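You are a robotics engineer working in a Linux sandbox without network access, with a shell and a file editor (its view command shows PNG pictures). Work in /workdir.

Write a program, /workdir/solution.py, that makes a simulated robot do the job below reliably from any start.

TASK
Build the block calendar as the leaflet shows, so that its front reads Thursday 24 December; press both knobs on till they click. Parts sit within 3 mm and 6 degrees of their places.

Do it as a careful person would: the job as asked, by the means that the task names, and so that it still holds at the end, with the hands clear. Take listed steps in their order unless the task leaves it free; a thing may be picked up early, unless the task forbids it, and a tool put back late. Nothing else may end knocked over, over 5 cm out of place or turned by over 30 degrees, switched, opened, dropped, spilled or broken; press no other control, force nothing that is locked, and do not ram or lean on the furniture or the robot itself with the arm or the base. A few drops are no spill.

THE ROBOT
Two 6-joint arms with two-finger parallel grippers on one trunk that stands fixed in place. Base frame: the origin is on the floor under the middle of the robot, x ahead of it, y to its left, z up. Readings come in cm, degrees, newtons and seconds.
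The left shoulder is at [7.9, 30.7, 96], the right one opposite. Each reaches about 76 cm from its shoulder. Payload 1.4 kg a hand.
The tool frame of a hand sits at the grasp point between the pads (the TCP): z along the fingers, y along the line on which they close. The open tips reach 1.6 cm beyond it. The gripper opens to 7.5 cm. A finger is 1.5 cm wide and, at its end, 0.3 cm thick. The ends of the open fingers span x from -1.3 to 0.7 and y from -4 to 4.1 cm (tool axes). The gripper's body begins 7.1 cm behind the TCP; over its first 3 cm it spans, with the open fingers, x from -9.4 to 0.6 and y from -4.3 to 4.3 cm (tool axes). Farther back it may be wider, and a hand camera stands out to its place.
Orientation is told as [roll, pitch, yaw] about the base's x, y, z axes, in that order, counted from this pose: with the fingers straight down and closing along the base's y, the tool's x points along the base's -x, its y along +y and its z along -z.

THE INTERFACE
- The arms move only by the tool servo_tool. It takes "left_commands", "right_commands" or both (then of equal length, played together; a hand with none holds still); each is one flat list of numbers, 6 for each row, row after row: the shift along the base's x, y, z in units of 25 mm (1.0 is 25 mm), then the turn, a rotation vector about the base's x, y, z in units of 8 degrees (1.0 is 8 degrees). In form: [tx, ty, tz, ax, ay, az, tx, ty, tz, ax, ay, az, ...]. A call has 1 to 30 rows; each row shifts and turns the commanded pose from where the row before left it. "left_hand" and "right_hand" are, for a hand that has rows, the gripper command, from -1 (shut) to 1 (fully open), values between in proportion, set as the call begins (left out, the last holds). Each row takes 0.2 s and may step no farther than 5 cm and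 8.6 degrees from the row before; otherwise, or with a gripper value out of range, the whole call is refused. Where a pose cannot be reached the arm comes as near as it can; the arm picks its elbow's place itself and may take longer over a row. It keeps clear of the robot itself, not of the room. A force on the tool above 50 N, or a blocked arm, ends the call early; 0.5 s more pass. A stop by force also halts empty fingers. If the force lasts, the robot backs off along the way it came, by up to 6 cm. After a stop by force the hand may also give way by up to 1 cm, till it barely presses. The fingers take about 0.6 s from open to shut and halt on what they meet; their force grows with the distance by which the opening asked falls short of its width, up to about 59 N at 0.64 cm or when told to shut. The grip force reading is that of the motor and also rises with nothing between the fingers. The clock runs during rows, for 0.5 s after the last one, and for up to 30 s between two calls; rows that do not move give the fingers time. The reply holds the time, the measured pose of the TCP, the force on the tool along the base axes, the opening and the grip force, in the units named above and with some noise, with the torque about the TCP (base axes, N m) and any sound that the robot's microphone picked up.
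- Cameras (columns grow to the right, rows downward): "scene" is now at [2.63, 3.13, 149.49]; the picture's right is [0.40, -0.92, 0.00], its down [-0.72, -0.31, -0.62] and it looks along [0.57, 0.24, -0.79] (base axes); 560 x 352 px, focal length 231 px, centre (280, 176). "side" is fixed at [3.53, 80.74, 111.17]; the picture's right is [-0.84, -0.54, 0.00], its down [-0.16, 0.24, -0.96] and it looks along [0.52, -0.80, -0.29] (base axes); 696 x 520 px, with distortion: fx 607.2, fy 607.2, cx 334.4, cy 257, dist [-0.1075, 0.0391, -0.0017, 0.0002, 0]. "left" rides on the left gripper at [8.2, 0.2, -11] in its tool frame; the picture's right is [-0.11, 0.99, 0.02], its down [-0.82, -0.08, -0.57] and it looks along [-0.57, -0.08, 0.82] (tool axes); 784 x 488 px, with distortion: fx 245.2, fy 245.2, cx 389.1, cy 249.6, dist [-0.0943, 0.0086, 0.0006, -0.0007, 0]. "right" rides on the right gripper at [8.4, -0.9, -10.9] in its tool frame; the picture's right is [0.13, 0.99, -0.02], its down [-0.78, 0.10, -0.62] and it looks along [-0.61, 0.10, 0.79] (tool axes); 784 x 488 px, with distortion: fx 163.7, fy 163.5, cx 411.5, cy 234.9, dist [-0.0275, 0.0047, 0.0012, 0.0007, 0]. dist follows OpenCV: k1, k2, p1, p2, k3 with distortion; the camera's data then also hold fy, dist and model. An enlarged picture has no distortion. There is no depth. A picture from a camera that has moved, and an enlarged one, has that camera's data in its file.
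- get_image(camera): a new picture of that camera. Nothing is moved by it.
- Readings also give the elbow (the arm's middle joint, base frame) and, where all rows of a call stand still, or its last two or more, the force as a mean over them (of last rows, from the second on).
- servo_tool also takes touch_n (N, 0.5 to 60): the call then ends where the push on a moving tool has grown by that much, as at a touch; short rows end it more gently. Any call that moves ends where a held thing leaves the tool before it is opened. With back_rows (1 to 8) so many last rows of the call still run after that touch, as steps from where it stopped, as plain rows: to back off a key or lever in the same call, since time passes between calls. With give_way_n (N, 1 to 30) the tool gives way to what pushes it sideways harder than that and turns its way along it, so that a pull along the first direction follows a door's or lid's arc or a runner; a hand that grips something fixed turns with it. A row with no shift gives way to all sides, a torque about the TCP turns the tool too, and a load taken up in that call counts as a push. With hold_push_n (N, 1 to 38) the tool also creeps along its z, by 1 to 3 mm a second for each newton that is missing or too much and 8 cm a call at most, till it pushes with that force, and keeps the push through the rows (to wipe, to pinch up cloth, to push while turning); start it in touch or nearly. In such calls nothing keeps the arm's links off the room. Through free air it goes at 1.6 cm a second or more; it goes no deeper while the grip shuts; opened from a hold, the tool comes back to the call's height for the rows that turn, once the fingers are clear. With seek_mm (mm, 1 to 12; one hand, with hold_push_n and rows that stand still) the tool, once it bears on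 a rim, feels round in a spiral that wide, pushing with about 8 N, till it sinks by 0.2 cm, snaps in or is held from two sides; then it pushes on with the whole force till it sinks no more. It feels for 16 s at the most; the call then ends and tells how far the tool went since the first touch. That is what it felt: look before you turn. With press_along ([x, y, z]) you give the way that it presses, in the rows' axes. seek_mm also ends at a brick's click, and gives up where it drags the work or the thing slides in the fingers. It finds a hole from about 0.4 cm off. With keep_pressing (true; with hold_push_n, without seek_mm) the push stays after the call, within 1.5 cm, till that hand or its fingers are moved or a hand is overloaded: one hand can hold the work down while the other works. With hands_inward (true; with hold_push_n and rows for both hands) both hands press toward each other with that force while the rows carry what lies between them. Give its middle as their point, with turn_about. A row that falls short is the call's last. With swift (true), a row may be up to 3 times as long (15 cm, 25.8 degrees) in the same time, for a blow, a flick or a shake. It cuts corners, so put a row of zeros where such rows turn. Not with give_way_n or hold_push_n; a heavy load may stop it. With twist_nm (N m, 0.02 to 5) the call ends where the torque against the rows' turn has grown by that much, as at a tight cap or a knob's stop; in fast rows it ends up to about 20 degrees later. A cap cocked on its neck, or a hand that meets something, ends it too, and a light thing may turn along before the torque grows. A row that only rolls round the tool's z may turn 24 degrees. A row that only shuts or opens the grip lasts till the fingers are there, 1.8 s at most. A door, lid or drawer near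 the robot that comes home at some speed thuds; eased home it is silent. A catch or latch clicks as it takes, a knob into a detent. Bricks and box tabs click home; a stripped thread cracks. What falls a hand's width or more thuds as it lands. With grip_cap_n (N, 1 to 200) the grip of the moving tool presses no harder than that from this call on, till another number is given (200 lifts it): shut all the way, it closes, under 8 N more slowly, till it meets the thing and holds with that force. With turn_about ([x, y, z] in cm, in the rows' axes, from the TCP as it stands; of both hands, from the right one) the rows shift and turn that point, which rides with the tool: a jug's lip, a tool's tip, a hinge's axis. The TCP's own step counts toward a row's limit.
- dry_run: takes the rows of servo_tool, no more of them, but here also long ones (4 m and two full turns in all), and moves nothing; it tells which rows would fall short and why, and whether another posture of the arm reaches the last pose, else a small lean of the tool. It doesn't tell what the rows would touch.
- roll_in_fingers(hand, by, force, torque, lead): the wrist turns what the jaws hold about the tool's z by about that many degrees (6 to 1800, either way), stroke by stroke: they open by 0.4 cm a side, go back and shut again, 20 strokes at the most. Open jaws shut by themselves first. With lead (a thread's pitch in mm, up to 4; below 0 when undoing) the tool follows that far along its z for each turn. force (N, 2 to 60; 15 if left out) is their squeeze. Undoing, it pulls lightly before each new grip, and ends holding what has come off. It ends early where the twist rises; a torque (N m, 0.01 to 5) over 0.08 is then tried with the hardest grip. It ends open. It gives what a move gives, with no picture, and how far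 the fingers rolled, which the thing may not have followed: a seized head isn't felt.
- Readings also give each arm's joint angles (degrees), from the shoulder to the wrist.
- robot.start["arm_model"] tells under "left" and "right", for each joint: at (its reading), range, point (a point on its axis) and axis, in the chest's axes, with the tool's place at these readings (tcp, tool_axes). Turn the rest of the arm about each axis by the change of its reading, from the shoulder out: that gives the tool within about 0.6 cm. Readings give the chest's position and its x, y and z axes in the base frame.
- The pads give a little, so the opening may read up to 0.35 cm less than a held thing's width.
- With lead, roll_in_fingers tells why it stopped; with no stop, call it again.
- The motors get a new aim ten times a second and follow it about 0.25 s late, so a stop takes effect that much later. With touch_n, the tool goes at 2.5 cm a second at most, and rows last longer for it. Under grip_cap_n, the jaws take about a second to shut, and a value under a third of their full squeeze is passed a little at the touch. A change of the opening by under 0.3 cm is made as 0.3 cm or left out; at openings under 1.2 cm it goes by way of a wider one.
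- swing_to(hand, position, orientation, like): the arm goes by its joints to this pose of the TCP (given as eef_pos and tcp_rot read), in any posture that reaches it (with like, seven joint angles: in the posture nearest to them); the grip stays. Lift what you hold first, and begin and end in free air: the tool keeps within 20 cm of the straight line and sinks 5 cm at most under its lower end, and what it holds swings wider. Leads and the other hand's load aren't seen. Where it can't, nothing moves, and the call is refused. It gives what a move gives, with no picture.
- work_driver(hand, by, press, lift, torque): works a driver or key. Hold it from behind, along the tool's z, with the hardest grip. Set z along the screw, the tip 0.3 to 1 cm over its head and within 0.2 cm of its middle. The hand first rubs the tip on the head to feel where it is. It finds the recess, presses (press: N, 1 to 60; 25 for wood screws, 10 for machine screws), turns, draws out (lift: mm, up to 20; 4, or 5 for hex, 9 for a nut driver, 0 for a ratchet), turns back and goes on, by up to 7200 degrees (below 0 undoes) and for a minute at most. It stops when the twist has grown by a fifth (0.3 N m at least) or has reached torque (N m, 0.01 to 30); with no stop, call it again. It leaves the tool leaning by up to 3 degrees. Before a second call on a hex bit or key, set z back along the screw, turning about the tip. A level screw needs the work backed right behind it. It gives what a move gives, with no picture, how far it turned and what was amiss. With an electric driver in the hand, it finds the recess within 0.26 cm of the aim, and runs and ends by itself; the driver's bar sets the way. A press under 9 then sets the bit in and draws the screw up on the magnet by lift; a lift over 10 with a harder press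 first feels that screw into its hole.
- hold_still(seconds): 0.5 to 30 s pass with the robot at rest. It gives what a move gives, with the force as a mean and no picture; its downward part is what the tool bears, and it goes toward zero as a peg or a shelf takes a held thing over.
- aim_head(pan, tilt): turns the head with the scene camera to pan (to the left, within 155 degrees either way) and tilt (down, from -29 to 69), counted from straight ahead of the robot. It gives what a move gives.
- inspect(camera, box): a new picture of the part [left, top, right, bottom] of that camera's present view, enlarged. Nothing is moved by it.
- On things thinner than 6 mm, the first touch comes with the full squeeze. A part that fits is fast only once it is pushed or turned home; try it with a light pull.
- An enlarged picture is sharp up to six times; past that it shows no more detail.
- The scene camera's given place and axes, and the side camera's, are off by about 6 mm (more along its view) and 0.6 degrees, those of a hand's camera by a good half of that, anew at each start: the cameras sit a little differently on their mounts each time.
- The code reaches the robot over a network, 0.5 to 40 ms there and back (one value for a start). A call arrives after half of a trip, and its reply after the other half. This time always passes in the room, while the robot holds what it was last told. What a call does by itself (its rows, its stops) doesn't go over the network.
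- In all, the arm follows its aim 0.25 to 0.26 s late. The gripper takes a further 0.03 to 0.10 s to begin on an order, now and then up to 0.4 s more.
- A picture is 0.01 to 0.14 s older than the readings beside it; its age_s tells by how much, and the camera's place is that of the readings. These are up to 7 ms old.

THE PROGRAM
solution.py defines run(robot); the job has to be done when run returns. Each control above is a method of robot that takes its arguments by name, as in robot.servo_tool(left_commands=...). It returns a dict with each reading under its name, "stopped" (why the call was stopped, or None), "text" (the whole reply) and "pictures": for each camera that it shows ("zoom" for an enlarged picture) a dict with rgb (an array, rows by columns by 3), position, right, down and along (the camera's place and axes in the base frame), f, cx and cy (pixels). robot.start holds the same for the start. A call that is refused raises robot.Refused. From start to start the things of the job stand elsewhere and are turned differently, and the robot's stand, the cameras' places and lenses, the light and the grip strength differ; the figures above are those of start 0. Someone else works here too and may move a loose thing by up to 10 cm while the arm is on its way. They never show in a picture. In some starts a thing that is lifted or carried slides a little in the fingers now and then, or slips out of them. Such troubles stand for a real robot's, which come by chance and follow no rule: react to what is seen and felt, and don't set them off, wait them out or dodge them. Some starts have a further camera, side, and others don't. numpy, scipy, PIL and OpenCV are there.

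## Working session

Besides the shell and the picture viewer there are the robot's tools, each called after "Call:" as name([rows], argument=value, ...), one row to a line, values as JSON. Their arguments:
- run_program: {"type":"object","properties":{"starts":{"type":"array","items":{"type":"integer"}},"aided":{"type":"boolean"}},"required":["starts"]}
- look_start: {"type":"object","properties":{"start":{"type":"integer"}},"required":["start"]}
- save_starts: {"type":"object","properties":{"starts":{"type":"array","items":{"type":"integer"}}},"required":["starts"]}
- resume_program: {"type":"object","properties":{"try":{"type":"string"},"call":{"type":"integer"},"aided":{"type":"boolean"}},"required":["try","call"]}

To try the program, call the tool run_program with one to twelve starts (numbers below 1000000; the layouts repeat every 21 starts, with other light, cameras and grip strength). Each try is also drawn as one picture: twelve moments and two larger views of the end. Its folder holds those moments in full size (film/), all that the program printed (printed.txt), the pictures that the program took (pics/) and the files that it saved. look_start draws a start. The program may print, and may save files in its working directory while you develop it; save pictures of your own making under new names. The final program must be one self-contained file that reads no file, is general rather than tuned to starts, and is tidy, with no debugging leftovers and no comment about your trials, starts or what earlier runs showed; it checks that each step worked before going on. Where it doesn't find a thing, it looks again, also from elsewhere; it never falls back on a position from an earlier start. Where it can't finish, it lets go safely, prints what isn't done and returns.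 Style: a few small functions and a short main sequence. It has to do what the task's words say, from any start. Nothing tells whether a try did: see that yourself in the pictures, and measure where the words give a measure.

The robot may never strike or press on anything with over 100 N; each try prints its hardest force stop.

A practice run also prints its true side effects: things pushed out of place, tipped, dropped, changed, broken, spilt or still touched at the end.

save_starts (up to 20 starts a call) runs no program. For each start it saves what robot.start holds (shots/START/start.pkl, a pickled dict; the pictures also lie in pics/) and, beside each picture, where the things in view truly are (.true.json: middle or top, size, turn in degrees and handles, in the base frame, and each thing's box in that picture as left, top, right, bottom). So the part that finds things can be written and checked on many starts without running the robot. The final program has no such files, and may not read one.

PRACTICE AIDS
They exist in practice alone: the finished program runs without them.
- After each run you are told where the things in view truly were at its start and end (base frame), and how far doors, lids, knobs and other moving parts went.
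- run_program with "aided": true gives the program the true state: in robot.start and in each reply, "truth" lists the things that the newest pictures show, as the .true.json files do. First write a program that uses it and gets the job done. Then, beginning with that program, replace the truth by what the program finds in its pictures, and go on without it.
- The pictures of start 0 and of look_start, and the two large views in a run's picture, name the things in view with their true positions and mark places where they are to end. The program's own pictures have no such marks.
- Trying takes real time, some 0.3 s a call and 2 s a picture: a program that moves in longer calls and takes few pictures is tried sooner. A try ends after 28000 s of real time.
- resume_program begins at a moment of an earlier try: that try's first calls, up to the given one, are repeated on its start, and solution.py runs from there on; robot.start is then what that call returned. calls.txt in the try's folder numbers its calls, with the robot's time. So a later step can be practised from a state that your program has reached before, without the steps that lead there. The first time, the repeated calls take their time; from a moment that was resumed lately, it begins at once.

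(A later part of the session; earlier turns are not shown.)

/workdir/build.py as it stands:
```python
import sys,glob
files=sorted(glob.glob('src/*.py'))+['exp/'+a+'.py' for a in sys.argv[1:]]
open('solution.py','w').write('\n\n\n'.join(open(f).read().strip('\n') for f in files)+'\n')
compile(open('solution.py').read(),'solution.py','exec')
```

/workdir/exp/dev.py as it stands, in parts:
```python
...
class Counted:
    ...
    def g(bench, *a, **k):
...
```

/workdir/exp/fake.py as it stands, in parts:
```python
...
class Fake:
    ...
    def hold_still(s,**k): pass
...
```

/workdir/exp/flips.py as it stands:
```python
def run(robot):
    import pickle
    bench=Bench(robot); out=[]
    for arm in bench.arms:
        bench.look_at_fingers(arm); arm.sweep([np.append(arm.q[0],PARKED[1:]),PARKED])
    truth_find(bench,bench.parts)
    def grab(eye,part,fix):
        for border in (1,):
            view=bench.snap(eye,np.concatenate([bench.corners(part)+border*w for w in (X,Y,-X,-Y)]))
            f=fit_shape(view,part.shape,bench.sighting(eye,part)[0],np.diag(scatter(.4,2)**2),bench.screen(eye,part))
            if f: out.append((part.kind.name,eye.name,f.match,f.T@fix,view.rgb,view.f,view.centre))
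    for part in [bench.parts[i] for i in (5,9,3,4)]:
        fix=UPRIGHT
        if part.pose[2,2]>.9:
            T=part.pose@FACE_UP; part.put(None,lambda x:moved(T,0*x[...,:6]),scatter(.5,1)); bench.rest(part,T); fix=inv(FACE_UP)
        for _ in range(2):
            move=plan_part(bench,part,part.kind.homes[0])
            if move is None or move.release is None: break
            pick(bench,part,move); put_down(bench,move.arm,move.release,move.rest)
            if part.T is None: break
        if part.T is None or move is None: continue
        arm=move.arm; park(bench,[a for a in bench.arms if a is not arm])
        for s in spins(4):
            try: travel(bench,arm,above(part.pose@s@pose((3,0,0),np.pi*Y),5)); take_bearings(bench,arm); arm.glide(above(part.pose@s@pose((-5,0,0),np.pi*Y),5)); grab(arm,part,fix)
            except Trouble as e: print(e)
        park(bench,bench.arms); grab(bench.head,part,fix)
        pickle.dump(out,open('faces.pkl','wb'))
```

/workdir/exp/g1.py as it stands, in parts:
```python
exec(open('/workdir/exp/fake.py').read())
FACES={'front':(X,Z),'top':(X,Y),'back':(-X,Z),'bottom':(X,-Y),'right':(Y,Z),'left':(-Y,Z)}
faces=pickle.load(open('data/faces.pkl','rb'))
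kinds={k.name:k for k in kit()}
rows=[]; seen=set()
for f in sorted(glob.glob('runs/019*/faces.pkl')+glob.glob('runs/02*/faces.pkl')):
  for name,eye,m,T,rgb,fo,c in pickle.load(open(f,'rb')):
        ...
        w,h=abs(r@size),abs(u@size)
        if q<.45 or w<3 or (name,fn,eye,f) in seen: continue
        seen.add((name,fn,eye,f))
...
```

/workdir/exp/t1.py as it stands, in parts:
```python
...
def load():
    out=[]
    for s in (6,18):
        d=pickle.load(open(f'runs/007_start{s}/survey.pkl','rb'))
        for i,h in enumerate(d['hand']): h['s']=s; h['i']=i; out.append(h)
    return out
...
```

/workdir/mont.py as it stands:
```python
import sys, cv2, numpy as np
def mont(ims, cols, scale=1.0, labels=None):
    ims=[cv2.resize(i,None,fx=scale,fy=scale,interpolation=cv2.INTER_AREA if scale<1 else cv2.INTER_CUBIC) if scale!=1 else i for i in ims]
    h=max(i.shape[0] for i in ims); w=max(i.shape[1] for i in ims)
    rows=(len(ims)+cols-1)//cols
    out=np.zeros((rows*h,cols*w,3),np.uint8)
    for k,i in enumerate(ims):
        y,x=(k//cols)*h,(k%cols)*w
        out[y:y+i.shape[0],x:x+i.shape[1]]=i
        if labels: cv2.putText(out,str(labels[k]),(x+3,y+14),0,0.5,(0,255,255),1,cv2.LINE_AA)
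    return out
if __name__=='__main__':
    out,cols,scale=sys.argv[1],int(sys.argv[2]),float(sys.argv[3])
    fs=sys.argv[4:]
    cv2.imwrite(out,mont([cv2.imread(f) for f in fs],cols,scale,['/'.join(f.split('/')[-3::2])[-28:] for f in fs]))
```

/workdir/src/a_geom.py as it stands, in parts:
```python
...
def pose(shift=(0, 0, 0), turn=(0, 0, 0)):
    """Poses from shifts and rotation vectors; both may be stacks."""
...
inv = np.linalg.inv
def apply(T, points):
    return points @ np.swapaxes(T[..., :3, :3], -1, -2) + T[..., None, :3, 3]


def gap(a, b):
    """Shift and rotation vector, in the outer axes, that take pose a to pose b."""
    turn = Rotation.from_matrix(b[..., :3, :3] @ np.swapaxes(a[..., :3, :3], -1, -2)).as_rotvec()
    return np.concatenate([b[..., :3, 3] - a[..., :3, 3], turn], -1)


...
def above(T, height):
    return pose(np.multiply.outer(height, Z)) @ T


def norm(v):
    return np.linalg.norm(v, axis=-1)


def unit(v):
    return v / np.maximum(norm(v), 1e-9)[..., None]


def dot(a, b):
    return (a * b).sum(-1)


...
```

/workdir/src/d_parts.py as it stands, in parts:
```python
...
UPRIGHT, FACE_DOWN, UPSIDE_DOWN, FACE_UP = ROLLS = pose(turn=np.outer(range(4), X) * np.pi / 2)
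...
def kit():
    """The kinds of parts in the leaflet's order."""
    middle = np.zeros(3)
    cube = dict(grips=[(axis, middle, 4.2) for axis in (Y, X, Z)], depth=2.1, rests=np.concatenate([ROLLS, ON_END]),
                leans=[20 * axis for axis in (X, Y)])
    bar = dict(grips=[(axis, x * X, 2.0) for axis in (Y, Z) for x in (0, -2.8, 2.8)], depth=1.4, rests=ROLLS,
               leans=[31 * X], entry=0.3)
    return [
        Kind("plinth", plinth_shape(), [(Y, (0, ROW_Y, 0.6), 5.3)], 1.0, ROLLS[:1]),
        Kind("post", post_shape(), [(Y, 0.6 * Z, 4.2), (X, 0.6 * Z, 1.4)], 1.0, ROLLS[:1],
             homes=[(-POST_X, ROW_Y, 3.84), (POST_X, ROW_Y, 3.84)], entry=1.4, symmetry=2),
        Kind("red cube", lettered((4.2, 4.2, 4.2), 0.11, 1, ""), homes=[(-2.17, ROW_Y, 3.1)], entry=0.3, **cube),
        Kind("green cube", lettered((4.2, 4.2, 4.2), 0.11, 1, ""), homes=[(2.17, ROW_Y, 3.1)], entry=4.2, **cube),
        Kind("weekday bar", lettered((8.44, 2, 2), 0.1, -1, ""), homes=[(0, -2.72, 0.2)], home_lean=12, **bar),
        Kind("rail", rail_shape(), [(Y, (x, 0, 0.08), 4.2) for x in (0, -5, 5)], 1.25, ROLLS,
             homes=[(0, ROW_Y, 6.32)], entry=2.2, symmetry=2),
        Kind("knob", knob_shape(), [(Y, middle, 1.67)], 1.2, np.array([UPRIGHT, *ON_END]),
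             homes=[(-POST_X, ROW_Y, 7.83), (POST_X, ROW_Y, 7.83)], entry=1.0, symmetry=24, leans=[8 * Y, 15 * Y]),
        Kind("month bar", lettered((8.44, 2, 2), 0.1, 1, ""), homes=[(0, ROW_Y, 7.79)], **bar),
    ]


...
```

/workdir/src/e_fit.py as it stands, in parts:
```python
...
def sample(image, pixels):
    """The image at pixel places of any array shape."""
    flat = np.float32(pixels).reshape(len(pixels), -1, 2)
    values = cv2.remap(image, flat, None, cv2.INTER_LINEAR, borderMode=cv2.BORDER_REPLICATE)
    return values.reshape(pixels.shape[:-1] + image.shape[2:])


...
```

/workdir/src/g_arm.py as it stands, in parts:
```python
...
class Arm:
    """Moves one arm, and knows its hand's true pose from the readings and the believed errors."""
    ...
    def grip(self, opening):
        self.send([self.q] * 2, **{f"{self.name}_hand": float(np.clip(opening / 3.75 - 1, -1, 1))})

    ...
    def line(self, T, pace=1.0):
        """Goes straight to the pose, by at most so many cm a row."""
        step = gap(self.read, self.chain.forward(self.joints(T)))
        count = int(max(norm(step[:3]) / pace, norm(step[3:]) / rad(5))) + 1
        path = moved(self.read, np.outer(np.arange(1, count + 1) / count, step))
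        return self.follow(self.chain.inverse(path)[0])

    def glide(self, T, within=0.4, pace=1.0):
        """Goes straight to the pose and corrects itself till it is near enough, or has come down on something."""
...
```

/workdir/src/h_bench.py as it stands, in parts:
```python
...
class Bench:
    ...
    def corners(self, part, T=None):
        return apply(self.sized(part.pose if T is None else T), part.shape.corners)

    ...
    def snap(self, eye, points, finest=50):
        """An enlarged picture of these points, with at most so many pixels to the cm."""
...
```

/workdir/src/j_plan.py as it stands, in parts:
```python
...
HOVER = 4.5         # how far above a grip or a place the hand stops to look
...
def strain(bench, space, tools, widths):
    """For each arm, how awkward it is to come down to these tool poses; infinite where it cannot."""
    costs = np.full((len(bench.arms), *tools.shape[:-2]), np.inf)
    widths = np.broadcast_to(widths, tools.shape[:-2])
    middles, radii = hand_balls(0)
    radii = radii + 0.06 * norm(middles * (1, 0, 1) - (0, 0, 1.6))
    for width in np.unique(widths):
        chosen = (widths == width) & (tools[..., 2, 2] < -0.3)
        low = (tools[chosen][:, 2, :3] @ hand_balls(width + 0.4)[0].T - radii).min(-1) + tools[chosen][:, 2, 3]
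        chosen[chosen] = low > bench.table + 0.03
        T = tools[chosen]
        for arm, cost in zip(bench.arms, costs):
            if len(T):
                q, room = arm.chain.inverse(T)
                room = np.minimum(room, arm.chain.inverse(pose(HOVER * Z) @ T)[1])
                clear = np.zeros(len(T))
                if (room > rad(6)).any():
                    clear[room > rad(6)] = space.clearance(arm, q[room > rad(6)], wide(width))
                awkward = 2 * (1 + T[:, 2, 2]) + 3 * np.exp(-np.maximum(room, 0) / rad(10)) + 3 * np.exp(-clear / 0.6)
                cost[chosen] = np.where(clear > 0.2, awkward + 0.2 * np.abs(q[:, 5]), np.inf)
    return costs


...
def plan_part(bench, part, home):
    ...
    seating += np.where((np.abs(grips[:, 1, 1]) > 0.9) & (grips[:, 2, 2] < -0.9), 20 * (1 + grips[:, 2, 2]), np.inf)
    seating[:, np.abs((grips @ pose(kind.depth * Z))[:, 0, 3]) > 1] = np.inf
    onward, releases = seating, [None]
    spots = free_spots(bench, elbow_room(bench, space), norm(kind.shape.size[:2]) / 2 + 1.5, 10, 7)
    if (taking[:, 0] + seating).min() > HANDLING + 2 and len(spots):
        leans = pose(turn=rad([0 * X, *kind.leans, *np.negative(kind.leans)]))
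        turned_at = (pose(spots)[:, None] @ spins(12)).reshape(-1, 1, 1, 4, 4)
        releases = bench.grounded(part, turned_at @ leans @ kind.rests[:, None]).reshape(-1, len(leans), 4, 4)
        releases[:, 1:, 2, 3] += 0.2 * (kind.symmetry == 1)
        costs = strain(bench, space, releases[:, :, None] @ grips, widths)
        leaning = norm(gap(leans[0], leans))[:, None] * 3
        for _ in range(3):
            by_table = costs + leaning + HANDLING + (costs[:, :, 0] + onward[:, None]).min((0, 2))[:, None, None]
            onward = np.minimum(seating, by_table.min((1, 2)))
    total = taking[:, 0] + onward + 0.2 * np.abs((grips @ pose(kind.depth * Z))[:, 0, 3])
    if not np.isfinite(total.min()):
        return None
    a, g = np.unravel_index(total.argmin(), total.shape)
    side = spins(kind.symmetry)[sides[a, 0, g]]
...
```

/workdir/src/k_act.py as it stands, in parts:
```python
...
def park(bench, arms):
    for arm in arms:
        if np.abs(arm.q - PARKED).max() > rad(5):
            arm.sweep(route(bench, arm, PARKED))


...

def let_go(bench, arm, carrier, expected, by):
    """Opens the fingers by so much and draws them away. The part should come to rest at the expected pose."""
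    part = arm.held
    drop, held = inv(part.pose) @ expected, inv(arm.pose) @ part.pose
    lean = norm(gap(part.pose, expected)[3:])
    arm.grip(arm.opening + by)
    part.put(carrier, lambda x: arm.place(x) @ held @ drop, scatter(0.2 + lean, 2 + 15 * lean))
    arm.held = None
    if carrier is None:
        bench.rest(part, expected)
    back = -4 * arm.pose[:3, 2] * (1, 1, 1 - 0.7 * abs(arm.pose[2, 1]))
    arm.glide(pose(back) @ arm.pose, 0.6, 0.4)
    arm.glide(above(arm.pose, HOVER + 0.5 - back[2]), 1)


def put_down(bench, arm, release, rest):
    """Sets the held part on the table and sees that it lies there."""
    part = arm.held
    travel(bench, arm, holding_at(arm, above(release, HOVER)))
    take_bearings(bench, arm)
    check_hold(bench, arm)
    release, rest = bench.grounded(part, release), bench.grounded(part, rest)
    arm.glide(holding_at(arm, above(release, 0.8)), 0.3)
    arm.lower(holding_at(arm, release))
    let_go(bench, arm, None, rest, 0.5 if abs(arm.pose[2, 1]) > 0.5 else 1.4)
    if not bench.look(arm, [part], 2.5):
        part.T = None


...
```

View /workdir/tmp/f.png

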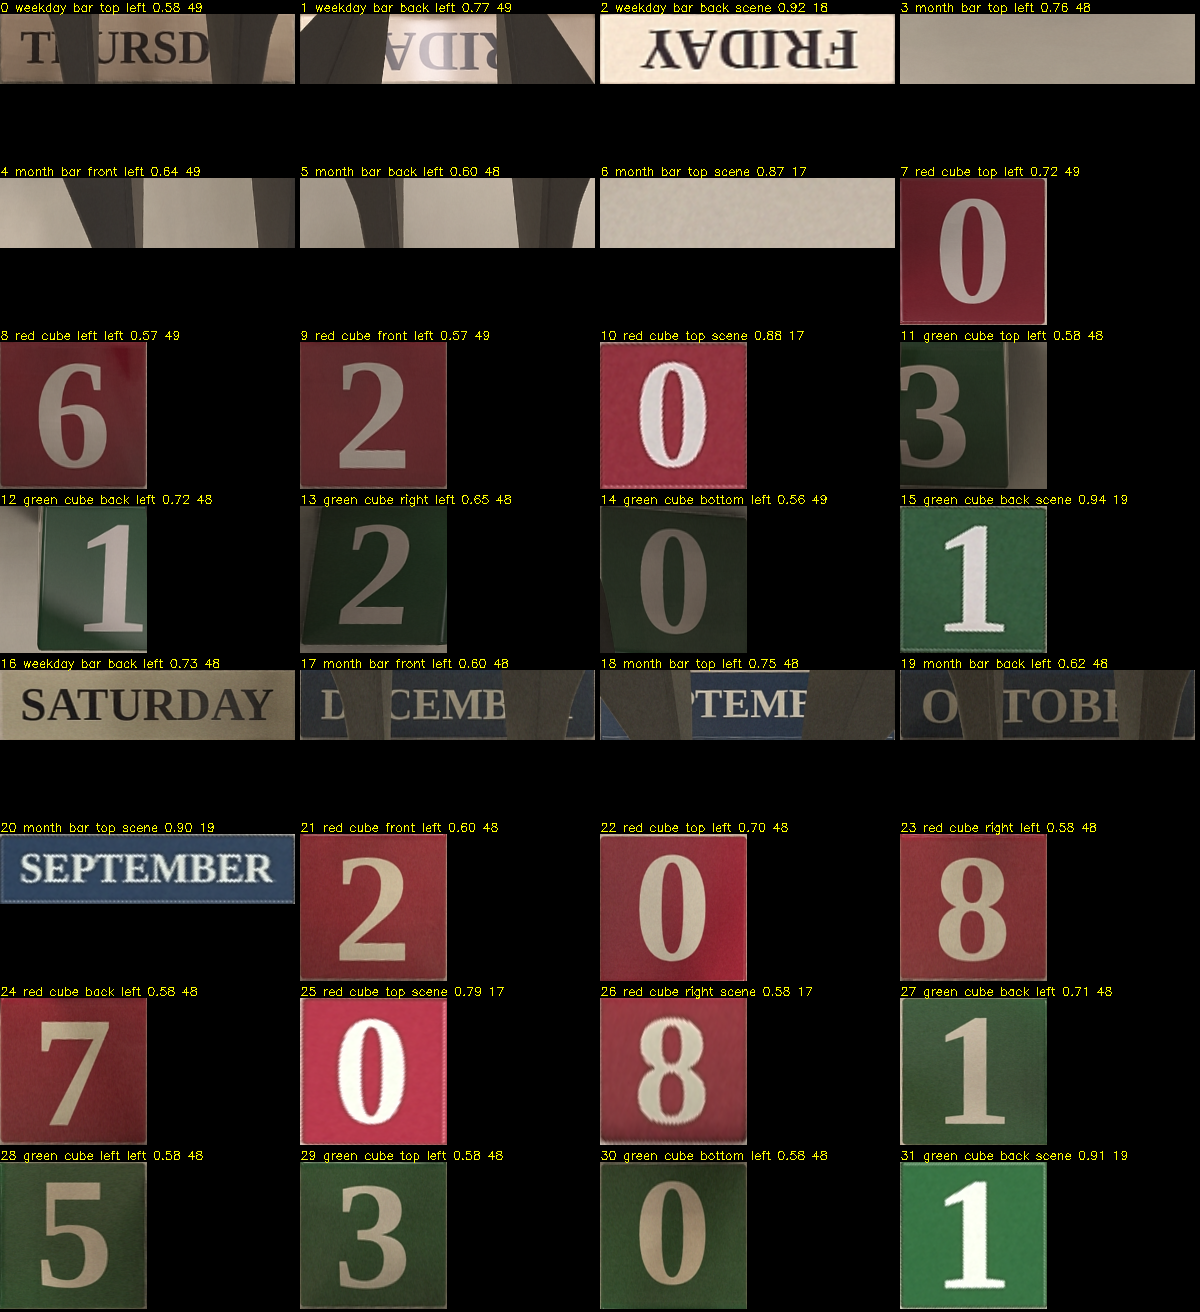

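```bash
cd /workdir && sed -n 12,58p runs/019_start14/log.txt | cut -c1-140; grep -A8 put_down runs/019_start18/log.txt | grep -E "lower|bar|cube" | head -20 | cut -c1-120
```

```text
> plan_part ['weekday bar'] 1.8s at [35.82 19.49 75.79] up [ 0. -1. -0.] left q [ 16.  27. 121.  28.  97.  65.] tilt 7.0 to [32.2  9.8] up [
> pick ['weekday bar'] call 18 t=15
      v21 l plinth      True m0.92 sh0.79 chi5 [-0.33  0.58  0.45] [-3.4  1.2 -1. ]
      v21 l weekday bar True m0.95 sh1.00 chi0 [-0.12 -0.16 -0.17] [-0.   0.3 -0.2]
      v22 l weekday bar True m0.97 sh1.00 chi0 [-0.    0.01 -0.03] [0.1 0.1 0. ]
      v24 l weekday bar True m0.95 sh1.00 chi0 [-0.04  0.   -0.08] [-0.1  0.1  0. ]
      v26 l weekday bar True m0.90 sh1.00 chi1 [-0.05 -0.03 -0.1 ] [-0.1 -0.1 -0. ]
      v30 l weekday bar True m0.90 sh0.67 chi0 [0.   0.01 0.06] [-0.7  0.3  0.1]
> put_down ['left'] call 30 t=25
      v32 l month bar   True m0.95 sh0.42 chi0 [ 0.29 -0.05  0.01] [-0.2  0.4  0.2]
      v32 l post        True m0.89 sh0.32 chi0 [-0.01 -0.08 -0.02] [-0.2  0.1 -0.1]
      v32 l green cube  True m0.88 sh0.36 chi0 [-0.05 -0.03  0.06] [-0.   0.1  0.1]
      v33 l weekday bar True m0.88 sh0.64 chi0 [-0.    0.02 -0.07] [ 0.3  0.2 -0.4]
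   lower -0.13 in 6 calls [-0.  -0.1]
      v44 l weekday bar True m0.89 sh1.00 chi3 [-0.58 -0.97  0.71] [ 0.6 -0.   0.1]
> plan_part ['weekday bar'] 0.6s at [32.04  8.42 75.76] up [ 0. -0.  1.] left q [ 35.  37. 106.  37.  90.  34.] tilt 0.0 home
the left arm does not reach
      v46 l weekday bar True m0.97 sh1.00 chi2 [0.05 0.51 0.13] [-0.5  0.3  0.2]
      v46 l month bar   True m0.97 sh0.70 chi1 [-0.05  0.16  0.05] [-0.  -0.1  0.4]
      v46 l green cube  True m0.90 sh1.00 chi0 [-0.13  0.06 -0.22] [0.3 0.1 0.5]
      v50 l weekday bar True m0.90 sh1.00 chi0 [-0.    0.04 -0.02] [-0.1  0.4 -0.5]
      v50 l month bar   True m0.96 sh1.00 chi1 [0.1  0.08 0.08] [-0.1  0.4 -0.4]
the left arm does not reach
> plan_part ['month bar'] 1.7s at [42.48 -6.55 75.75] up [-0. -1.  0.] right q [ 35.  49.  83.  43.  85. -41.] tilt 8.0 to [34.6 20.6] up [ 
> pick ['month bar'] call 54 t=54
      v58 r rail        True m0.86 sh1.00 chi8 [-0.22  2.74  0.45] [-1.8 -1.7 -4.7]
      v58 r month bar   True m0.95 sh1.00 chi1 [-0.15 -0.03  0.09] [ 0.1 -0.4  0. ]
      v58 r post        True m0.95 sh1.00 chi1 [ 0.01  0.06 -0.09] [-0.2 -0.7  0.5]
      v59 r month bar   True m0.89 sh1.00 chi0 [-0.   -0.    0.04] [ 0.2 -0.1 -0.1]
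      v61 r month bar   True m0.95 sh1.00 chi1 [-0.    0.13 -0.03] [ 0.1 -0.3 -0.1]
      v64 r month bar   True m0.94 sh1.00 chi2 [ 0.03 -0.13 -0.13] [ 0.2 -0.2  0.1]
      v68 r month bar   True m0.87 sh0.64 chi1 [ 0.02  0.07 -0.  ] [-0.   1.3  1.1]
> put_down ['right'] call 68 t=66
      v70 r post        True m0.90 sh1.00 chi3 [-1.   0.3 -0.6] [ 0.6 -1.7  0.1]
      v70 r red cube    True m0.80 sh0.81 chi1 [ 0.07 -0.02 -0.03] [-0.1  0.1  0.1]
      v71 r month bar   True m0.87 sh0.64 chi0 [0.01 0.   0.02] [-0.2 -0.1 -0. ]
   lower 0.11 in 7 calls [0.11 0.2 ]
      v83 r month bar   True m0.96 sh1.00 chi4 [-0.76 -1.    0.81] [-0.5 -0.2 -0.3]
> plan_part ['month bar'] 0.4s at [35.44 21.87 75.84] up [-0.  0.  1.] left q [ 17.  33. 113.  34.  90. -12.] tilt 0.0 home
      v87 l month bar   False m0.16 sh0.94 chi2 [ 0.39 -0.16 -0.16] [ 0.1 -0.9  1.2]
      v87 l weekday bar True m0.93 sh1.00 chi1 [ 0.01 -0.08  0.27] [-0.1  0.3  0.2]
      v91 l plinth      True m0.93 sh0.99 chi2 [0.13 0.14 0.24] [-0.2  0.4 -0.2]
      v91 l month bar   False m0.06 sh1.00 chi15 [0.26 0.63 0.53] [ 0.  -3.4  3.8]
the left arm does not reach
      v96 l month bar   False m0.04 sh1.00 chi17 [-0.46 -0.76 -0.73] [ 0.4 -3.6  3.7]
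      v96 l green cube  True m0.95 sh1.00 chi0 [ 0.05  0.09 -0.03] [ 0.1 -0.2  0.5]
> plan_part ['red cube'] 2.8s at [47.85 44.33 76.94] up [ 0. -1. -0.] left q [-20.  48.  80.  55.  75. -98.] tilt 15.0 to [40.2  4.6] up [ 0
      v34 r month bar   True m0.89 sh0.91 chi2 [ 1.13 -0.22 -0.28] [0.6 1.2 0.6]
      v34 r red cube    True m0.95 sh1.00 chi0 [0.03 0.01 0.19] [ 0.7  0.5 -0.3]
      v35 r weekday bar True m0.89 sh0.65 chi4 [ 0.   -0.09  0.16] [-3.3  0.3  0.6]
   lower -0.06 in 5 calls [0.04 0.19]
      v45 r weekday bar True m0.81 sh0.92 chi1 [-0.37  0.47 -0.5 ] [ 1.3  0.8 -0.8]
> plan_part ['weekday bar'] 0.5s at [27.57  0.76 74.75] up [-0.  0.  1.] left q [ 48.  41. 101.  38.  90.  50.] tilt 0.0
      v50 l weekday bar True m0.96 sh1.00 chi1 [1.02 0.14 0.04] [ 0.4 -1.   3. ]
      v84 l month bar   True m0.94 sh0.67 chi0 [ 0.01  0.02 -0.07] [0.7 0.1 0.2]
   lower 0.05 in 5 calls [0.09 0.13]
      v94 l month bar   True m0.96 sh0.83 chi2 [-0.15  0.24 -0.63] [-0.8 -0.3  0.5]
> plan_part ['month bar'] 0.5s at [36.93 -2.74 74.72] up [ 0. -0.  1.] left q [ 47.  54.  75.  43.  88. -14.] tilt 8.0 h
      v96 l month bar   True m0.98 sh1.00 chi1 [-0.17  0.02 -0.11] [ 0.2  0.3 -0.6]
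      v126 l red cube    True m0.94 sh0.78 chi0 [-0.    0.01  0.01] [ 0.7  0.1 -0.1]
   lower -0.07 in 5 calls [ 0.19 -0.06]
      v136 l red cube    True m0.89 sh0.93 chi1 [-0.    0.23 -0.16] [-4.5  1.  -0.6]
> plan_part ['red cube'] 0.4s at [43.37 37.2  75.73] up [ 0. -0.  1.] left q [-13.  45.  90.  45.  90.  21.] tilt 0.0 ho
      v138 l month bar   True m0.98 sh0.58 chi0 [-0.02 -0.12  0.  ] [ 0.1  0.2 -0.2]
      v167 r green cube  True m0.95 sh0.76 chi2 [-0.04  0.07  0.12] [-2.9 -0.3 -0.1]
   lower -0.01 in 5 calls [0.33 0.37]
      v177 r green cube  True m0.98 sh1.00 chi1 [-0.04  0.14 -0.42] [-0.2 -0.4  0.2]
```

```bash
cd /workdir && python3 - <<'E'
s=open('src/k_act.py').read()
s=s.replace("""    back = -4 * arm.pose[:3, 2] * (1, 1, 1 - 0.7 * abs(arm.pose[2, 1]))
    arm.glide(pose(back) @ arm.pose, 0.6, 0.4)
    arm.glide(above(arm.pose, HOVER + 0.5 - back[2]), 1)
""","""    if rolled:
        arm.line(pose(-2.5 * unit(arm.pose[:3, 2] * (1, 1, 0)) - 0.25 * Z) @ arm.pose, 0.4)
    arm.glide(arm.pose @ pose(-2 * Z), 0.8, 0.4)
    arm.glide(above(arm.pose, HOVER - 1), 1)
""")
s=s.replace('''def let_go(bench, arm, carrier, expected, by):
    """Opens the fingers by so much and draws them away. The part should come to rest at the expected pose."""
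    part = arm.held
''','''def let_go(bench, arm, carrier, expected, by):
    """Opens the fingers by so much and draws them away, level if one is under the part, which should then
    come to rest at the expected pose."""
    part, rolled = arm.held, abs(arm.pose[2, 1]) > 0.5
''')
s=s.replace("arm.grip(arm.opening + by)","arm.grip(arm.opening + (0.7 if rolled else by))")
s=s.replace("let_go(bench, arm, None, rest, 0.5 if abs(arm.pose[2, 1]) > 0.5 else 1.4)","let_go(bench, arm, None, rest, 1.4)")
open('src/k_act.py','w').write(s)
s=open('src/d_parts.py').read()
s=s.replace("leans=[31 * X]","leans=[24 * X, 31 * X]")
open('src/d_parts.py','w').write(s)
s=open('src/j_plan.py').read()
s=s.replace("awkward + 0.2 * np.abs(q[:, 5])","awkward + 0.2 * np.abs(q[:, 5]) + np.abs(T[:, 2, 1])")
s=s.replace("leaning = norm(gap(leans[0], leans))[:, None] * 3","leaning = norm(gap(leans[0], leans))[:, None] ** 2 * 7")
open('src/j_plan.py','w').write(s)
s=open('exp/flips.py').read()
s=s.replace("for i in (5,9,3,4)","for i in (5,9,5,9)")
a=s.index("        arm=move.arm; park"); b=s.index("        park(bench,bench.arms); grab")
s=s[:a]+s[b:]
s=s.replace("        fix=UPRIGHT\n","        fix=getattr(part,'fix',UPRIGHT)\n").replace("fix=inv(FACE_UP)","fix=part.fix=inv(FACE_UP)@fix")
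open('exp/flips.py','w').write(s)
E
python3 build.py aided flips dev
```

```text
(no output)
```

Call:
run_program(starts=[14,18], aided=true)

```text
start 14: the program ran to its end; ended at 95 s after 79 calls; force stops 0; side effects: the hand isn't clear of cal month; picture: runs/020_start14/film.png
truly, at the start (base frame, cm): calendar plinth middle [49.6, 16.4, 76.1], turned -116.0 degrees; red number cube middle [48.1, 44.3, 76.9], turned -79.0 degrees; green number cube middle [47.4, 3.8, 76.9], turned -5.0 degrees; weekday bar middle [35.9, 19.4, 75.8], turned -130.0 degrees; month bar middle [42.6, -6.4, 75.8], turned -105.0 degrees; side post middle [42.8, 35.0, 78.7], turned 109.0 degrees; side post middle [59.1, 0.1, 78.7], turned -111.0 degrees; top rail middle [57.4, -11.5, 75.5], turned -35.0 degrees; red knob middle [30.7, -9.4, 75.6], turned -50.0 degrees; red knob middle [36.9, -24.4, 75.6], turned -156.0 degrees; post holder middle [54.4, 35.0, 77.4], turned -135.0 degrees
truly, at the end (base frame, cm): calendar plinth middle [49.6, 16.5, 76.1], turned -116.0 degrees; red number cube middle [48.1, 44.3, 76.9], turned -79.0 degrees; green number cube middle [47.4, 3.8, 76.9], turned -5.0 degrees; weekday bar middle [25.5, 4.5, 75.8], turned 151.0 degrees; month bar middle [38.1, 6.4, 75.8], turned -120.0 degrees; side post middle [42.8, 35.0, 78.7], turned 109.0 degrees; side post middle [59.1, 0.1, 78.7], turned -111.0 degrees; top rail middle [57.4, -11.5, 75.5], turned -35.0 degrees; red knob middle [30.7, -9.4, 75.6], turned -50.0 degrees; red knob middle [36.9, -24.4, 75.6], turned -156.0 degrees; post holder middle [54.4, 35.0, 77.4], turned -135.0 degrees; leaflet middle [76.5, 13.3, 87.2], turned -91.0 degrees
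[]
Traceback (most recent call last):
  File "solution.py", line 1448, in run
  File "solution.py", line 1381, in run
  File "solution.py", line 1431, in g
  File "solution.py", line 1250, in put_down
  File "solution.py", line 1237, in let_go
  File "solution.py", line 715, in glide
<run_path>.Trouble: something is in the right hand's way
CRASH
real time 71

start 18: the program ran to its end; ended at 193 s after 145 calls; force stops 0; side effects: none; picture: runs/020_start18/film.png
truly, at the start (base frame, cm): calendar plinth middle [47.1, 7.9, 75.0], turned -106.0 degrees; red number cube middle [51.3, 44.0, 75.8], turned -122.0 degrees; green number cube middle [49.5, -8.2, 75.8], turned -157.0 degrees; weekday bar middle [43.2, -18.9, 74.7], turned 109.0 degrees; month bar middle [43.5, 29.2, 74.7], turned 94.0 degrees; side post middle [35.5, 28.1, 77.6], turned -19.0 degrees; side post middle [44.8, 21.9, 77.6], turned -97.0 degrees; top rail middle [58.3, -19.1, 74.4], turned 99.0 degrees; red knob middle [49.8, 23.3, 74.6], turned 148.0 degrees; red knob middle [34.2, 7.8, 74.6], turned -73.0 degrees; post holder middle [55.9, 29.6, 74.7], turned -114.0 degrees
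truly, at the end (base frame, cm): calendar plinth middle [47.1, 7.9, 75.0], turned -106.0 degrees; red number cube middle [51.3, 44.0, 75.8], turned -122.0 degrees; green number cube middle [49.5, -8.2, 75.8], turned -157.0 degrees; weekday bar middle [28.5, -7.4, 74.7], turned 2.0 degrees; month bar middle [35.1, -1.4, 74.7], turned 0.0 degrees; side post middle [35.5, 28.1, 77.6], turned -19.0 degrees; side post middle [44.8, 21.9, 77.6], turned -97.0 degrees; top rail middle [58.3, -19.1, 74.4], turned 99.0 degrees; red knob middle [49.8, 23.3, 74.6], turned 148.0 degrees; red knob middle [34.2, 7.8, 74.6], turned -73.0 degrees
[]
real time 146
```

```bash
cd /workdir && grep -A7 "put_down" runs/020_start14/log.txt | cut -c1-130 | grep -v "^  File"; tail -14 runs/020_start14/calls.txt | tr '\n' ';'; cat >> exp/dev.py <<'E'
_send = Arm.send
def send(self, aims, **o):
    try: _send(self, aims, **o)
    finally:
        with open('moves.txt', 'a') as f: print(self.robot.calls, self.name[0], len(aims), 'p', self.pose[:3, 3], 'F', self.force.round(1), 'lead', np.degrees(aims[-1]-self.q).round(1), 'w', self.opening, file=f)
Arm.send = send
E
rm -f tmp/*.png && sed -i "s#runs/019\*/faces.pkl')+glob.glob('runs/02\*#runs/020*/faces.pkl')+glob.glob('runs/021*#; s/or (name,fn,eye,f) in seen//; s/q<.45/q<.3/" exp/g1.py && python3 exp/g1.py
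```

```text
> put_down ['left'] call 30 t=26
      v32 l weekday bar True m0.91 sh0.68 chi1 [ 0.01 -0.04  0.12] [-1.3  0.2 -0.2]
   lower 0.07 in 5 calls [-0.05 -0.08]
      v43 l weekday bar True m0.89 sh0.92 chi6 [-0.65 -1.06  0.88] [ 1.1  0.2 -0.2]
> plan_part ['weekday bar'] 0.6s at [24.93  4.64 75.77] up [ 0. -0.  1.] left q [ 49.  41. 101.  45.  88.  19.] tilt 8.0 home
> plan_part ['month bar'] 2.6s at [42.48 -6.58 75.77] up [-0. -1.  0.] right q [ 35.  49.  83.  43.  85. -41.] tilt 8.0 to [36.6  
> pick ['month bar'] call 46 t=46
      v50 r rail        True m0.85 sh1.00 chi8 [-0.29  2.96  0.53] [-2.  -1.7 -5. ]
--
> put_down ['right'] call 59 t=58
      v61 r rail        True m0.82 sh1.00 chi2 [-0.85  0.25  0.  ] [-0.3 -0.9  0.2]
      v61 r post        True m0.92 sh1.00 chi1 [-0.04  0.08 -0.19] [-0.1 -0.2  0.3]
      v61 r green cube  True m0.91 sh0.88 chi1 [-0.06  0.05 -0.15] [ 0.5 -0.2  0.4]
      v62 r month bar   True m0.94 sh0.61 chi0 [ 0.    0.   -0.04] [-0.3 -0.1 -0.3]
   lower 0.02 in 7 calls [0.05 0.28]
Traceback (most recent call last):
--
    pick(bench,part,move); put_down(bench,move.arm,move.release,move.rest)
                           ~~~~~~~~^^^^^^^^^^^^^^^^^^^^^^^^^^^^^^^^^^^^^^^
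    r = f(bench, *a, **k)
    let_go(bench, arm, None, rest, 1.4)
    ~~~~~~^^^^^^^^^^^^^^^^^^^^^^^^^^^^^
    arm.glide(arm.pose @ pose(-2 * Z), 0.8, 0.4)
    ~~~~~~~~~^^^^^^^^^^^^^^^^^^^^^^^^^^^^^^^^^^^
    raise Trouble(f"something is in the {self.name} hand's way")
66 83.3 s servo_tool;67 84.0 s servo_tool;68 84.7 s servo_tool;69 85.7 s servo_tool;70 86.4 s servo_tool;71 87.3 s servo_tool;72 89.2 s servo_tool;73 90.4 s servo_tool;74 91.1 s servo_tool;75 91.8 s servo_tool;76 92.6 s servo_tool;77 93.3 s servo_tool;78 94.0 s servo_tool;79 94.8 s servo_tool;
```

View /workdir/tmp/f.png

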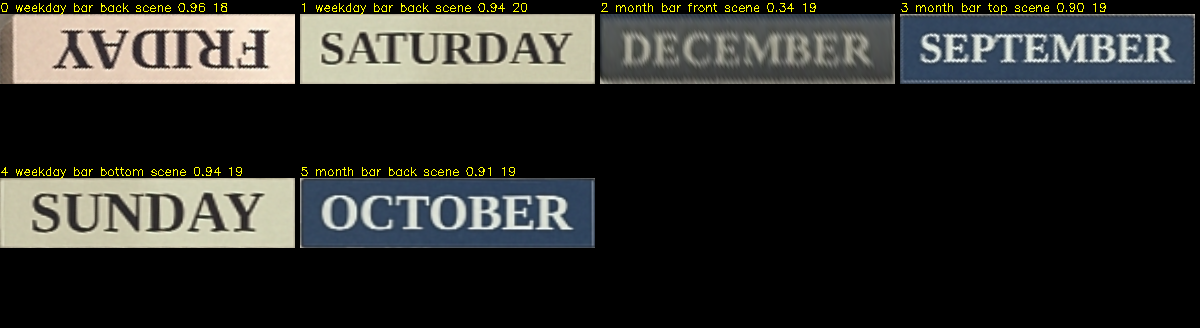

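```bash
cd /workdir && cat > exp/flip2.py <<'E'
def let_go(bench, arm, carrier, expected, by):
    part=arm.held; pts=bench.corners(part); pts=np.vstack([pts+2*w for w in (X,Y,-X,-Y)])
    def shot():
        bench.snap(arm,pts)
        r=bench.robot.hold_still(seconds=.5); print('   ',r[f'{arm.name}_joint angles'],np.degrees(arm.q))
    shot(); arm.grip(arm.opening+.7); shot()
    for _ in range(2):
        arm.line(pose(-1.2 * unit(arm.pose[:3, 2] * (1, 1, 0)) - 0.12 * Z) @ arm.pose, 0.4); shot()
    arm.held=None; part.T=None; part.carrier=None
    arm.glide(arm.pose @ pose(-2 * Z), 0.8, 0.4)
    arm.glide(above(arm.pose, HOVER - 1), 1)
E
sed -i 's/for i in (5,9,5,9)/for i in (5,9)/' exp/flips.py; python3 build.py aided flips flip2 dev
```

```text
(no output)
```

Call:
run_program(starts=[14], aided=true)

```text
start 14: the program ran to its end; ended at 53 s after 51 calls; force stops 0; side effects: none; picture: runs/021_start14/film.png
truly, at the start (base frame, cm): calendar plinth middle [49.6, 16.4, 76.1], turned -116.0 degrees; red number cube middle [48.1, 44.3, 76.9], turned -79.0 degrees; green number cube middle [47.4, 3.8, 76.9], turned -5.0 degrees; weekday bar middle [35.9, 19.4, 75.8], turned -130.0 degrees; month bar middle [42.6, -6.4, 75.8], turned -105.0 degrees; side post middle [42.8, 35.0, 78.7], turned 109.0 degrees; side post middle [59.1, 0.1, 78.7], turned -111.0 degrees; top rail middle [57.4, -11.5, 75.5], turned -35.0 degrees; red knob middle [30.7, -9.4, 75.6], turned -50.0 degrees; red knob middle [36.9, -24.4, 75.6], turned -156.0 degrees; post holder middle [54.4, 35.0, 77.4], turned -135.0 degrees
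truly, at the end (base frame, cm): calendar plinth middle [49.6, 16.4, 76.1], turned -116.0 degrees; red number cube middle [48.1, 44.3, 76.9], turned -79.0 degrees; green number cube middle [47.4, 3.8, 76.9], turned -5.0 degrees; weekday bar middle [25.7, 4.7, 75.8], turned 150.0 degrees; month bar middle [42.6, -6.4, 75.8], turned -105.0 degrees; side post middle [42.8, 35.0, 78.7], turned 109.0 degrees; side post middle [59.1, 0.1, 78.7], turned -111.0 degrees; top rail middle [57.4, -11.5, 75.5], turned -35.0 degrees; red knob middle [30.7, -9.4, 75.6], turned -50.0 degrees; red knob middle [36.9, -24.4, 75.6], turned -156.0 degrees; post holder middle [54.4, 35.0, 77.4], turned -135.0 degrees
[]
Traceback (most recent call last):
  File "solution.py", line 1461, in run
  File "solution.py", line 1381, in run
  File "solution.py", line 1444, in g
  File "solution.py", line 1251, in put_down
  File "solution.py", line 855, in look
  File "solution.py", line 787, in corners
  File "solution.py", line 558, in pose
  File "solution.py", line 553, in place
  File "solution.py", line 44, in moved
ValueError: matmul: Input operand 1 does not have enough dimensions (has 0, gufunc core with signature (n?,k),(k,m?)->(n?,m?) requires 1)
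CRASH
real time 41
```

```bash
cd /workdir && d=$(ls -d runs/* | tail -1); sed -n '12,60p' $d/moves.txt; grep "^    \[" $d/log.txt; ls $d/v*.jpg | tail -22 | tr '\n' ' '
```

```text
34 l 1 p [26.35  6.96 77.1 ] F [-3.3 -0.4  3. ] lead [ 0.1  0.7 -0.9  0.   0.4 -0.7] w 1.89
35 l 1 p [26.56  6.87 76.65] F [-2.1  0.   1.2] lead [ 0.1  0.7 -0.4 -0.2  0.4 -0.3] w 1.89
36 l 1 p [26.53  6.81 76.65] F [-2.2  1.6  3.7] lead [-0.   1.2 -0.1 -1.5  0.5 -0.1] w 1.89
37 l 1 p [26.49  6.8  76.62] F [-2.4 -0.4  4.7] lead [-0.1  1.3  0.4 -1.6  1.  -0.4] w 1.89
38 l 1 p [26.5   6.81 76.71] F [ 0.3 -0.5  0.3] lead [ 0.   0.2 -0.1  0.   0.  -0.1] w 1.89
41 l 2 p [26.42  6.72 77.06] F [-0.3  0.5  1.3] lead [ 0.   0.1  0.1 -0.7  0.8 -0.1] w 2.58
44 l 4 p [26.98  7.81 76.99] F [-3.2 -0.7  1.6] lead [-0.1  0.8 -0.7  0.4  0.5 -0.9] w 2.58
47 l 4 p [27.53  8.86 76.96] F [-2.8 -0.9  2.5] lead [-0.1  0.9 -0.9  0.7  0.7 -0.8] w 2.58
50 l 6 p [28.48 10.49 77.69] F [-0.7 -0.6 -0.5] lead [-0.1  0.6 -0.5  0.5  0.7 -0.8] w 2.58
51 l 4 p [28.34 10.46 81.28] F [ 2.8  0.2 -2.6] lead [-0.1 -0.7  0.4  0.1 -0.  -0. ] w 2.58
    [22.6, 55.0, 0.0, 106.1, 39.0, 27.7, -20.0] [ 22.65  54.95 106.15  38.89  27.68 -20.  ]
    [22.6, 54.9, 0.0, 106.1, 39.7, 26.9, -19.9] [ 22.64  54.87 106.09  39.63  26.91 -19.87]
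    [20.5, 56.3, 0.0, 104.0, 44.4, 27.7, -23.6] [ 20.55  56.24 104.05  44.45  27.68 -23.63]
    [18.5, 57.5, 0.0, 102.3, 48.6, 28.3, -27.2] [ 18.49  57.51 102.2   48.67  28.28 -27.14]
runs/021_start14/v0004.jpg runs/021_start14/v0006.jpg runs/021_start14/v0009.jpg runs/021_start14/v0010.jpg runs/021_start14/v0011.jpg runs/021_start14/v0012.jpg runs/021_start14/v0013.jpg runs/021_start14/v0014.jpg runs/021_start14/v0015.jpg runs/021_start14/v0016.jpg runs/021_start14/v0017.jpg runs/021_start14/v0018.jpg runs/021_start14/v0021.jpg runs/021_start14/v0022.jpg runs/021_start14/v0024.jpg runs/021_start14/v0026.jpg runs/021_start14/v0030.jpg runs/021_start14/v0032.jpg runs/021_start14/v0039.jpg runs/021_start14/v0042.jpg runs/021_start14/v0045.jpg runs/021_start14/v0048.jpg 
```

```bash
cd /workdir && rm -f tmp/*.png && python3 mont.py tmp/a.png 2 0.7 runs/021_start14/v00{39,42,45,48}.jpg
```

```text
(no output)
```

View /workdir/tmp/a.png

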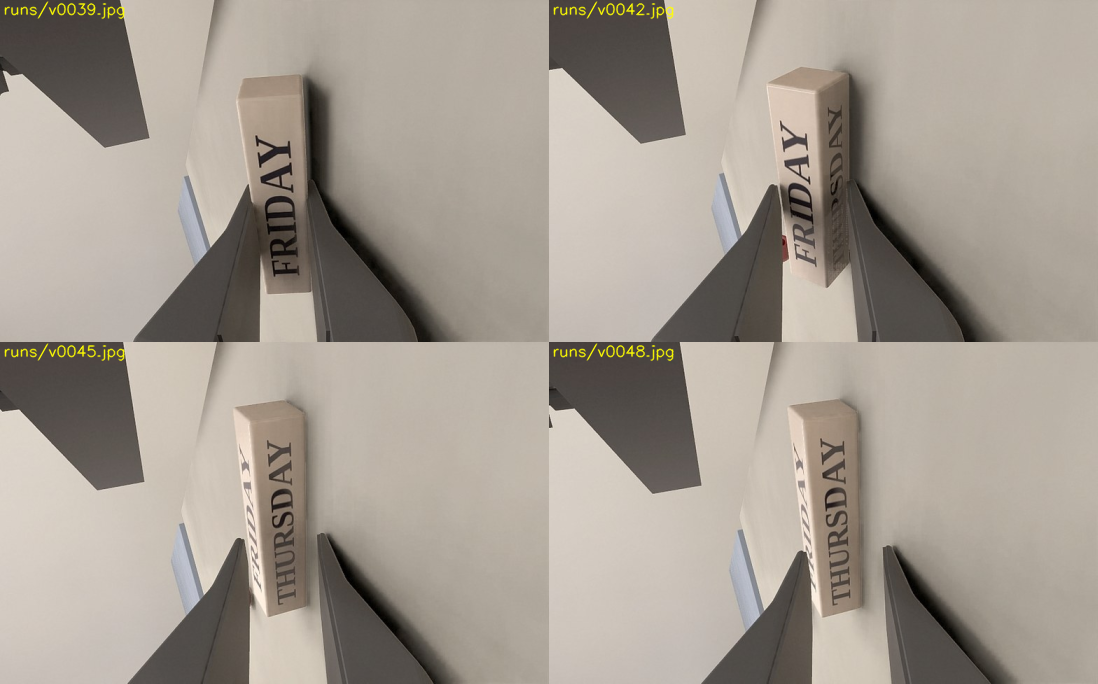

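```bash
cd /workdir && python3 - <<'E'
s=open('src/d_parts.py').read()
s=s.replace("leans=[24 * X, 31 * X]","leans=[28 * X]").replace("for x in (0, -2.8, 2.8)], depth=1.4","for x in (0, -2.8, 2.8)], depth=1.85")
s=s.replace("leans=[20 * axis for axis in (X, Y)]","leans=[degrees * axis for axis in (X, Y) for degrees in (15, 27)]")
open('src/d_parts.py','w').write(s)
s=open('src/j_plan.py').read()
s=s.replace("        releases[:, 1:, 2, 3] += 0.2 * (kind.symmetry == 1)\n","")
open('src/j_plan.py','w').write(s)
s=open('exp/dev.py').read()
s+='''_let_go = let_go
def let_go(bench, arm, *a):
    print('   in hand', (inv(arm.pose) @ arm.held.pose)[:3, 3], 'low', round(bench.corners(arm.held)[:, 2].min()-bench.table, 2)); _let_go(bench, arm, *a)
'''
open('exp/dev.py','w').write(s)
E
sed -i 's/for i in (5,9)/for i in (5,9,5,9)/' exp/flips.py; python3 build.py aided flips dev
cat > exp/g2.py <<'E'
exec(open('/workdir/exp/fake.py').read())
FACES={'front':(X,Z),'top':(X,Y),'back':(-X,Z),'bottom':(X,-Y),'right':(Y,Z),'left':(-Y,Z)}
PR={'red cube':'2 0 7 1 8 6','green cube':'4 3 1 0 2 5','weekday bar':'THURSDAY FRIDAY SATURDAY SUNDAY','month bar':'DECEMBER SEPTEMBER OCTOBER NOVEMBER'}
kinds={k.name:k for k in kit()}; got=collections.defaultdict(list)
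for (name,fn),(q,im) in pickle.load(open('data/faces.pkl','rb')).items():
    k=list(FACES).index(fn)
    if k<len(PR[name].split()): got[PR[name].split()[k]].append((q*18,im[::-1,::-1] if fn=='back' else im))
for f in ['runs/019_start18','runs/020_start18','runs/019_start14']:
  for name,eye,m,T,rgb,fo,c in pickle.load(open(f+'/faces.pkl','rb')):
    size=kinds[name].shape.size
    if 'bar' in name and (eye!='scene' or '14' in f) or m<.8 or ('14' in f and 'green' in name): continue
    for w_,(fn,(r,u)) in zip(PR[name].split(),FACES.items()):
        n=np.cross(r,u); mid=n*size/2; e=inv(T)[:3,3]; q=dot(unit(e-mid),n); w,h=abs(r@size),abs(u@size)
        if q<.5: continue
        uu,vv=np.meshgrid((np.arange(round(w*35))+.5)/35-w/2,h/2-(np.arange(round(h*35))+.5)/35)
        P=apply(T,mid+uu[...,None]*r+vv[...,None]*u); got[w_].append((q*fo/norm(e),sample(rgb,fo*P[...,:2]/P[...,2:]+c)))
rows=[]; out={}
for w in sorted(got):
    q,im=max(got[w],key=lambda a:a[0]); g=np.float32(im).min(-1)*(-1 if w.endswith('DAY') else 1)
    H,W=g.shape; inner=g[8:-8,8:-8]; lo,hi=np.percentile(inner,(30,95)); g=np.clip((g-lo)/(hi-lo),0,1)
    ys,xs=np.nonzero(g[8:-8,8:-8]>.5); cx,cy=(xs.min()+xs.max())/2+8,(ys.min()+ys.max())/2+8
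    print(w,round(q),round((cx+.5-W/2)/35,2),round((cy+.5-H/2)/35,2),round(np.ptp(xs)/35,2),round(np.ptp(ys)/35,2))
    (a,b),(nx,ny)=((2.4,3.2),(12,16)) if len(w)==1 else ((7.6,1.2),(48,6))
    c=cv2.getRectSubPix(np.ascontiguousarray(g,np.float32),(round(a*35),round(b*35)),(cx,cy)); bits=cv2.resize(c,(nx,ny),interpolation=cv2.INTER_AREA)>.42
    out[w]=np.packbits(bits).tobytes().hex()
    t=np.zeros((120,600),np.uint8); t[:c.shape[0],:c.shape[1]]=c*255; t[:c.shape[0],300:300+c.shape[1]]=cv2.resize(np.uint8(bits)*255,c.shape[::-1],interpolation=0); rows.append(t)
rows.append(0*t)
cv2.imwrite('tmp/f.png',cv2.resize(np.hstack([np.vstack(rows[:9]),np.vstack(rows[9:18])]),None,fx=.7,fy=.7))
json.dump(out,open('data/glyphs.json','w'))
E
rm -f tmp/*.png; python3 exp/g2.py
```

```text
0 35 -0.03 -0.03 1.89 2.97
1 34 0.03 0.0 1.66 3.03
2 29 -0.03 0.06 1.83 2.91
3 28 -0.01 0.04 1.86 2.89
4 11 0.0 -0.03 2.11 3.03
5 28 0.01 -0.01 1.86 3.0
6 28 -0.01 0.01 1.91 2.94
7 28 0.04 0.06 1.91 2.91
8 28 -0.03 0.06 1.89 2.91
DECEMBER 17 -0.03 0.0 7.17 0.83
FRIDAY 17 -0.01 0.01 6.17 1.09
NOVEMBER 12 -0.07 -0.01 7.09 0.86
OCTOBER 17 0.0 -0.01 7.14 0.97
SATURDAY 18 -0.01 -0.03 7.11 0.89
SEPTEMBER 17 0.0 -0.01 7.14 0.8
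SUNDAY 18 0.03 0.0 6.57 1.11
THURSDAY 10 -0.03 -0.03 7.17 0.94
```

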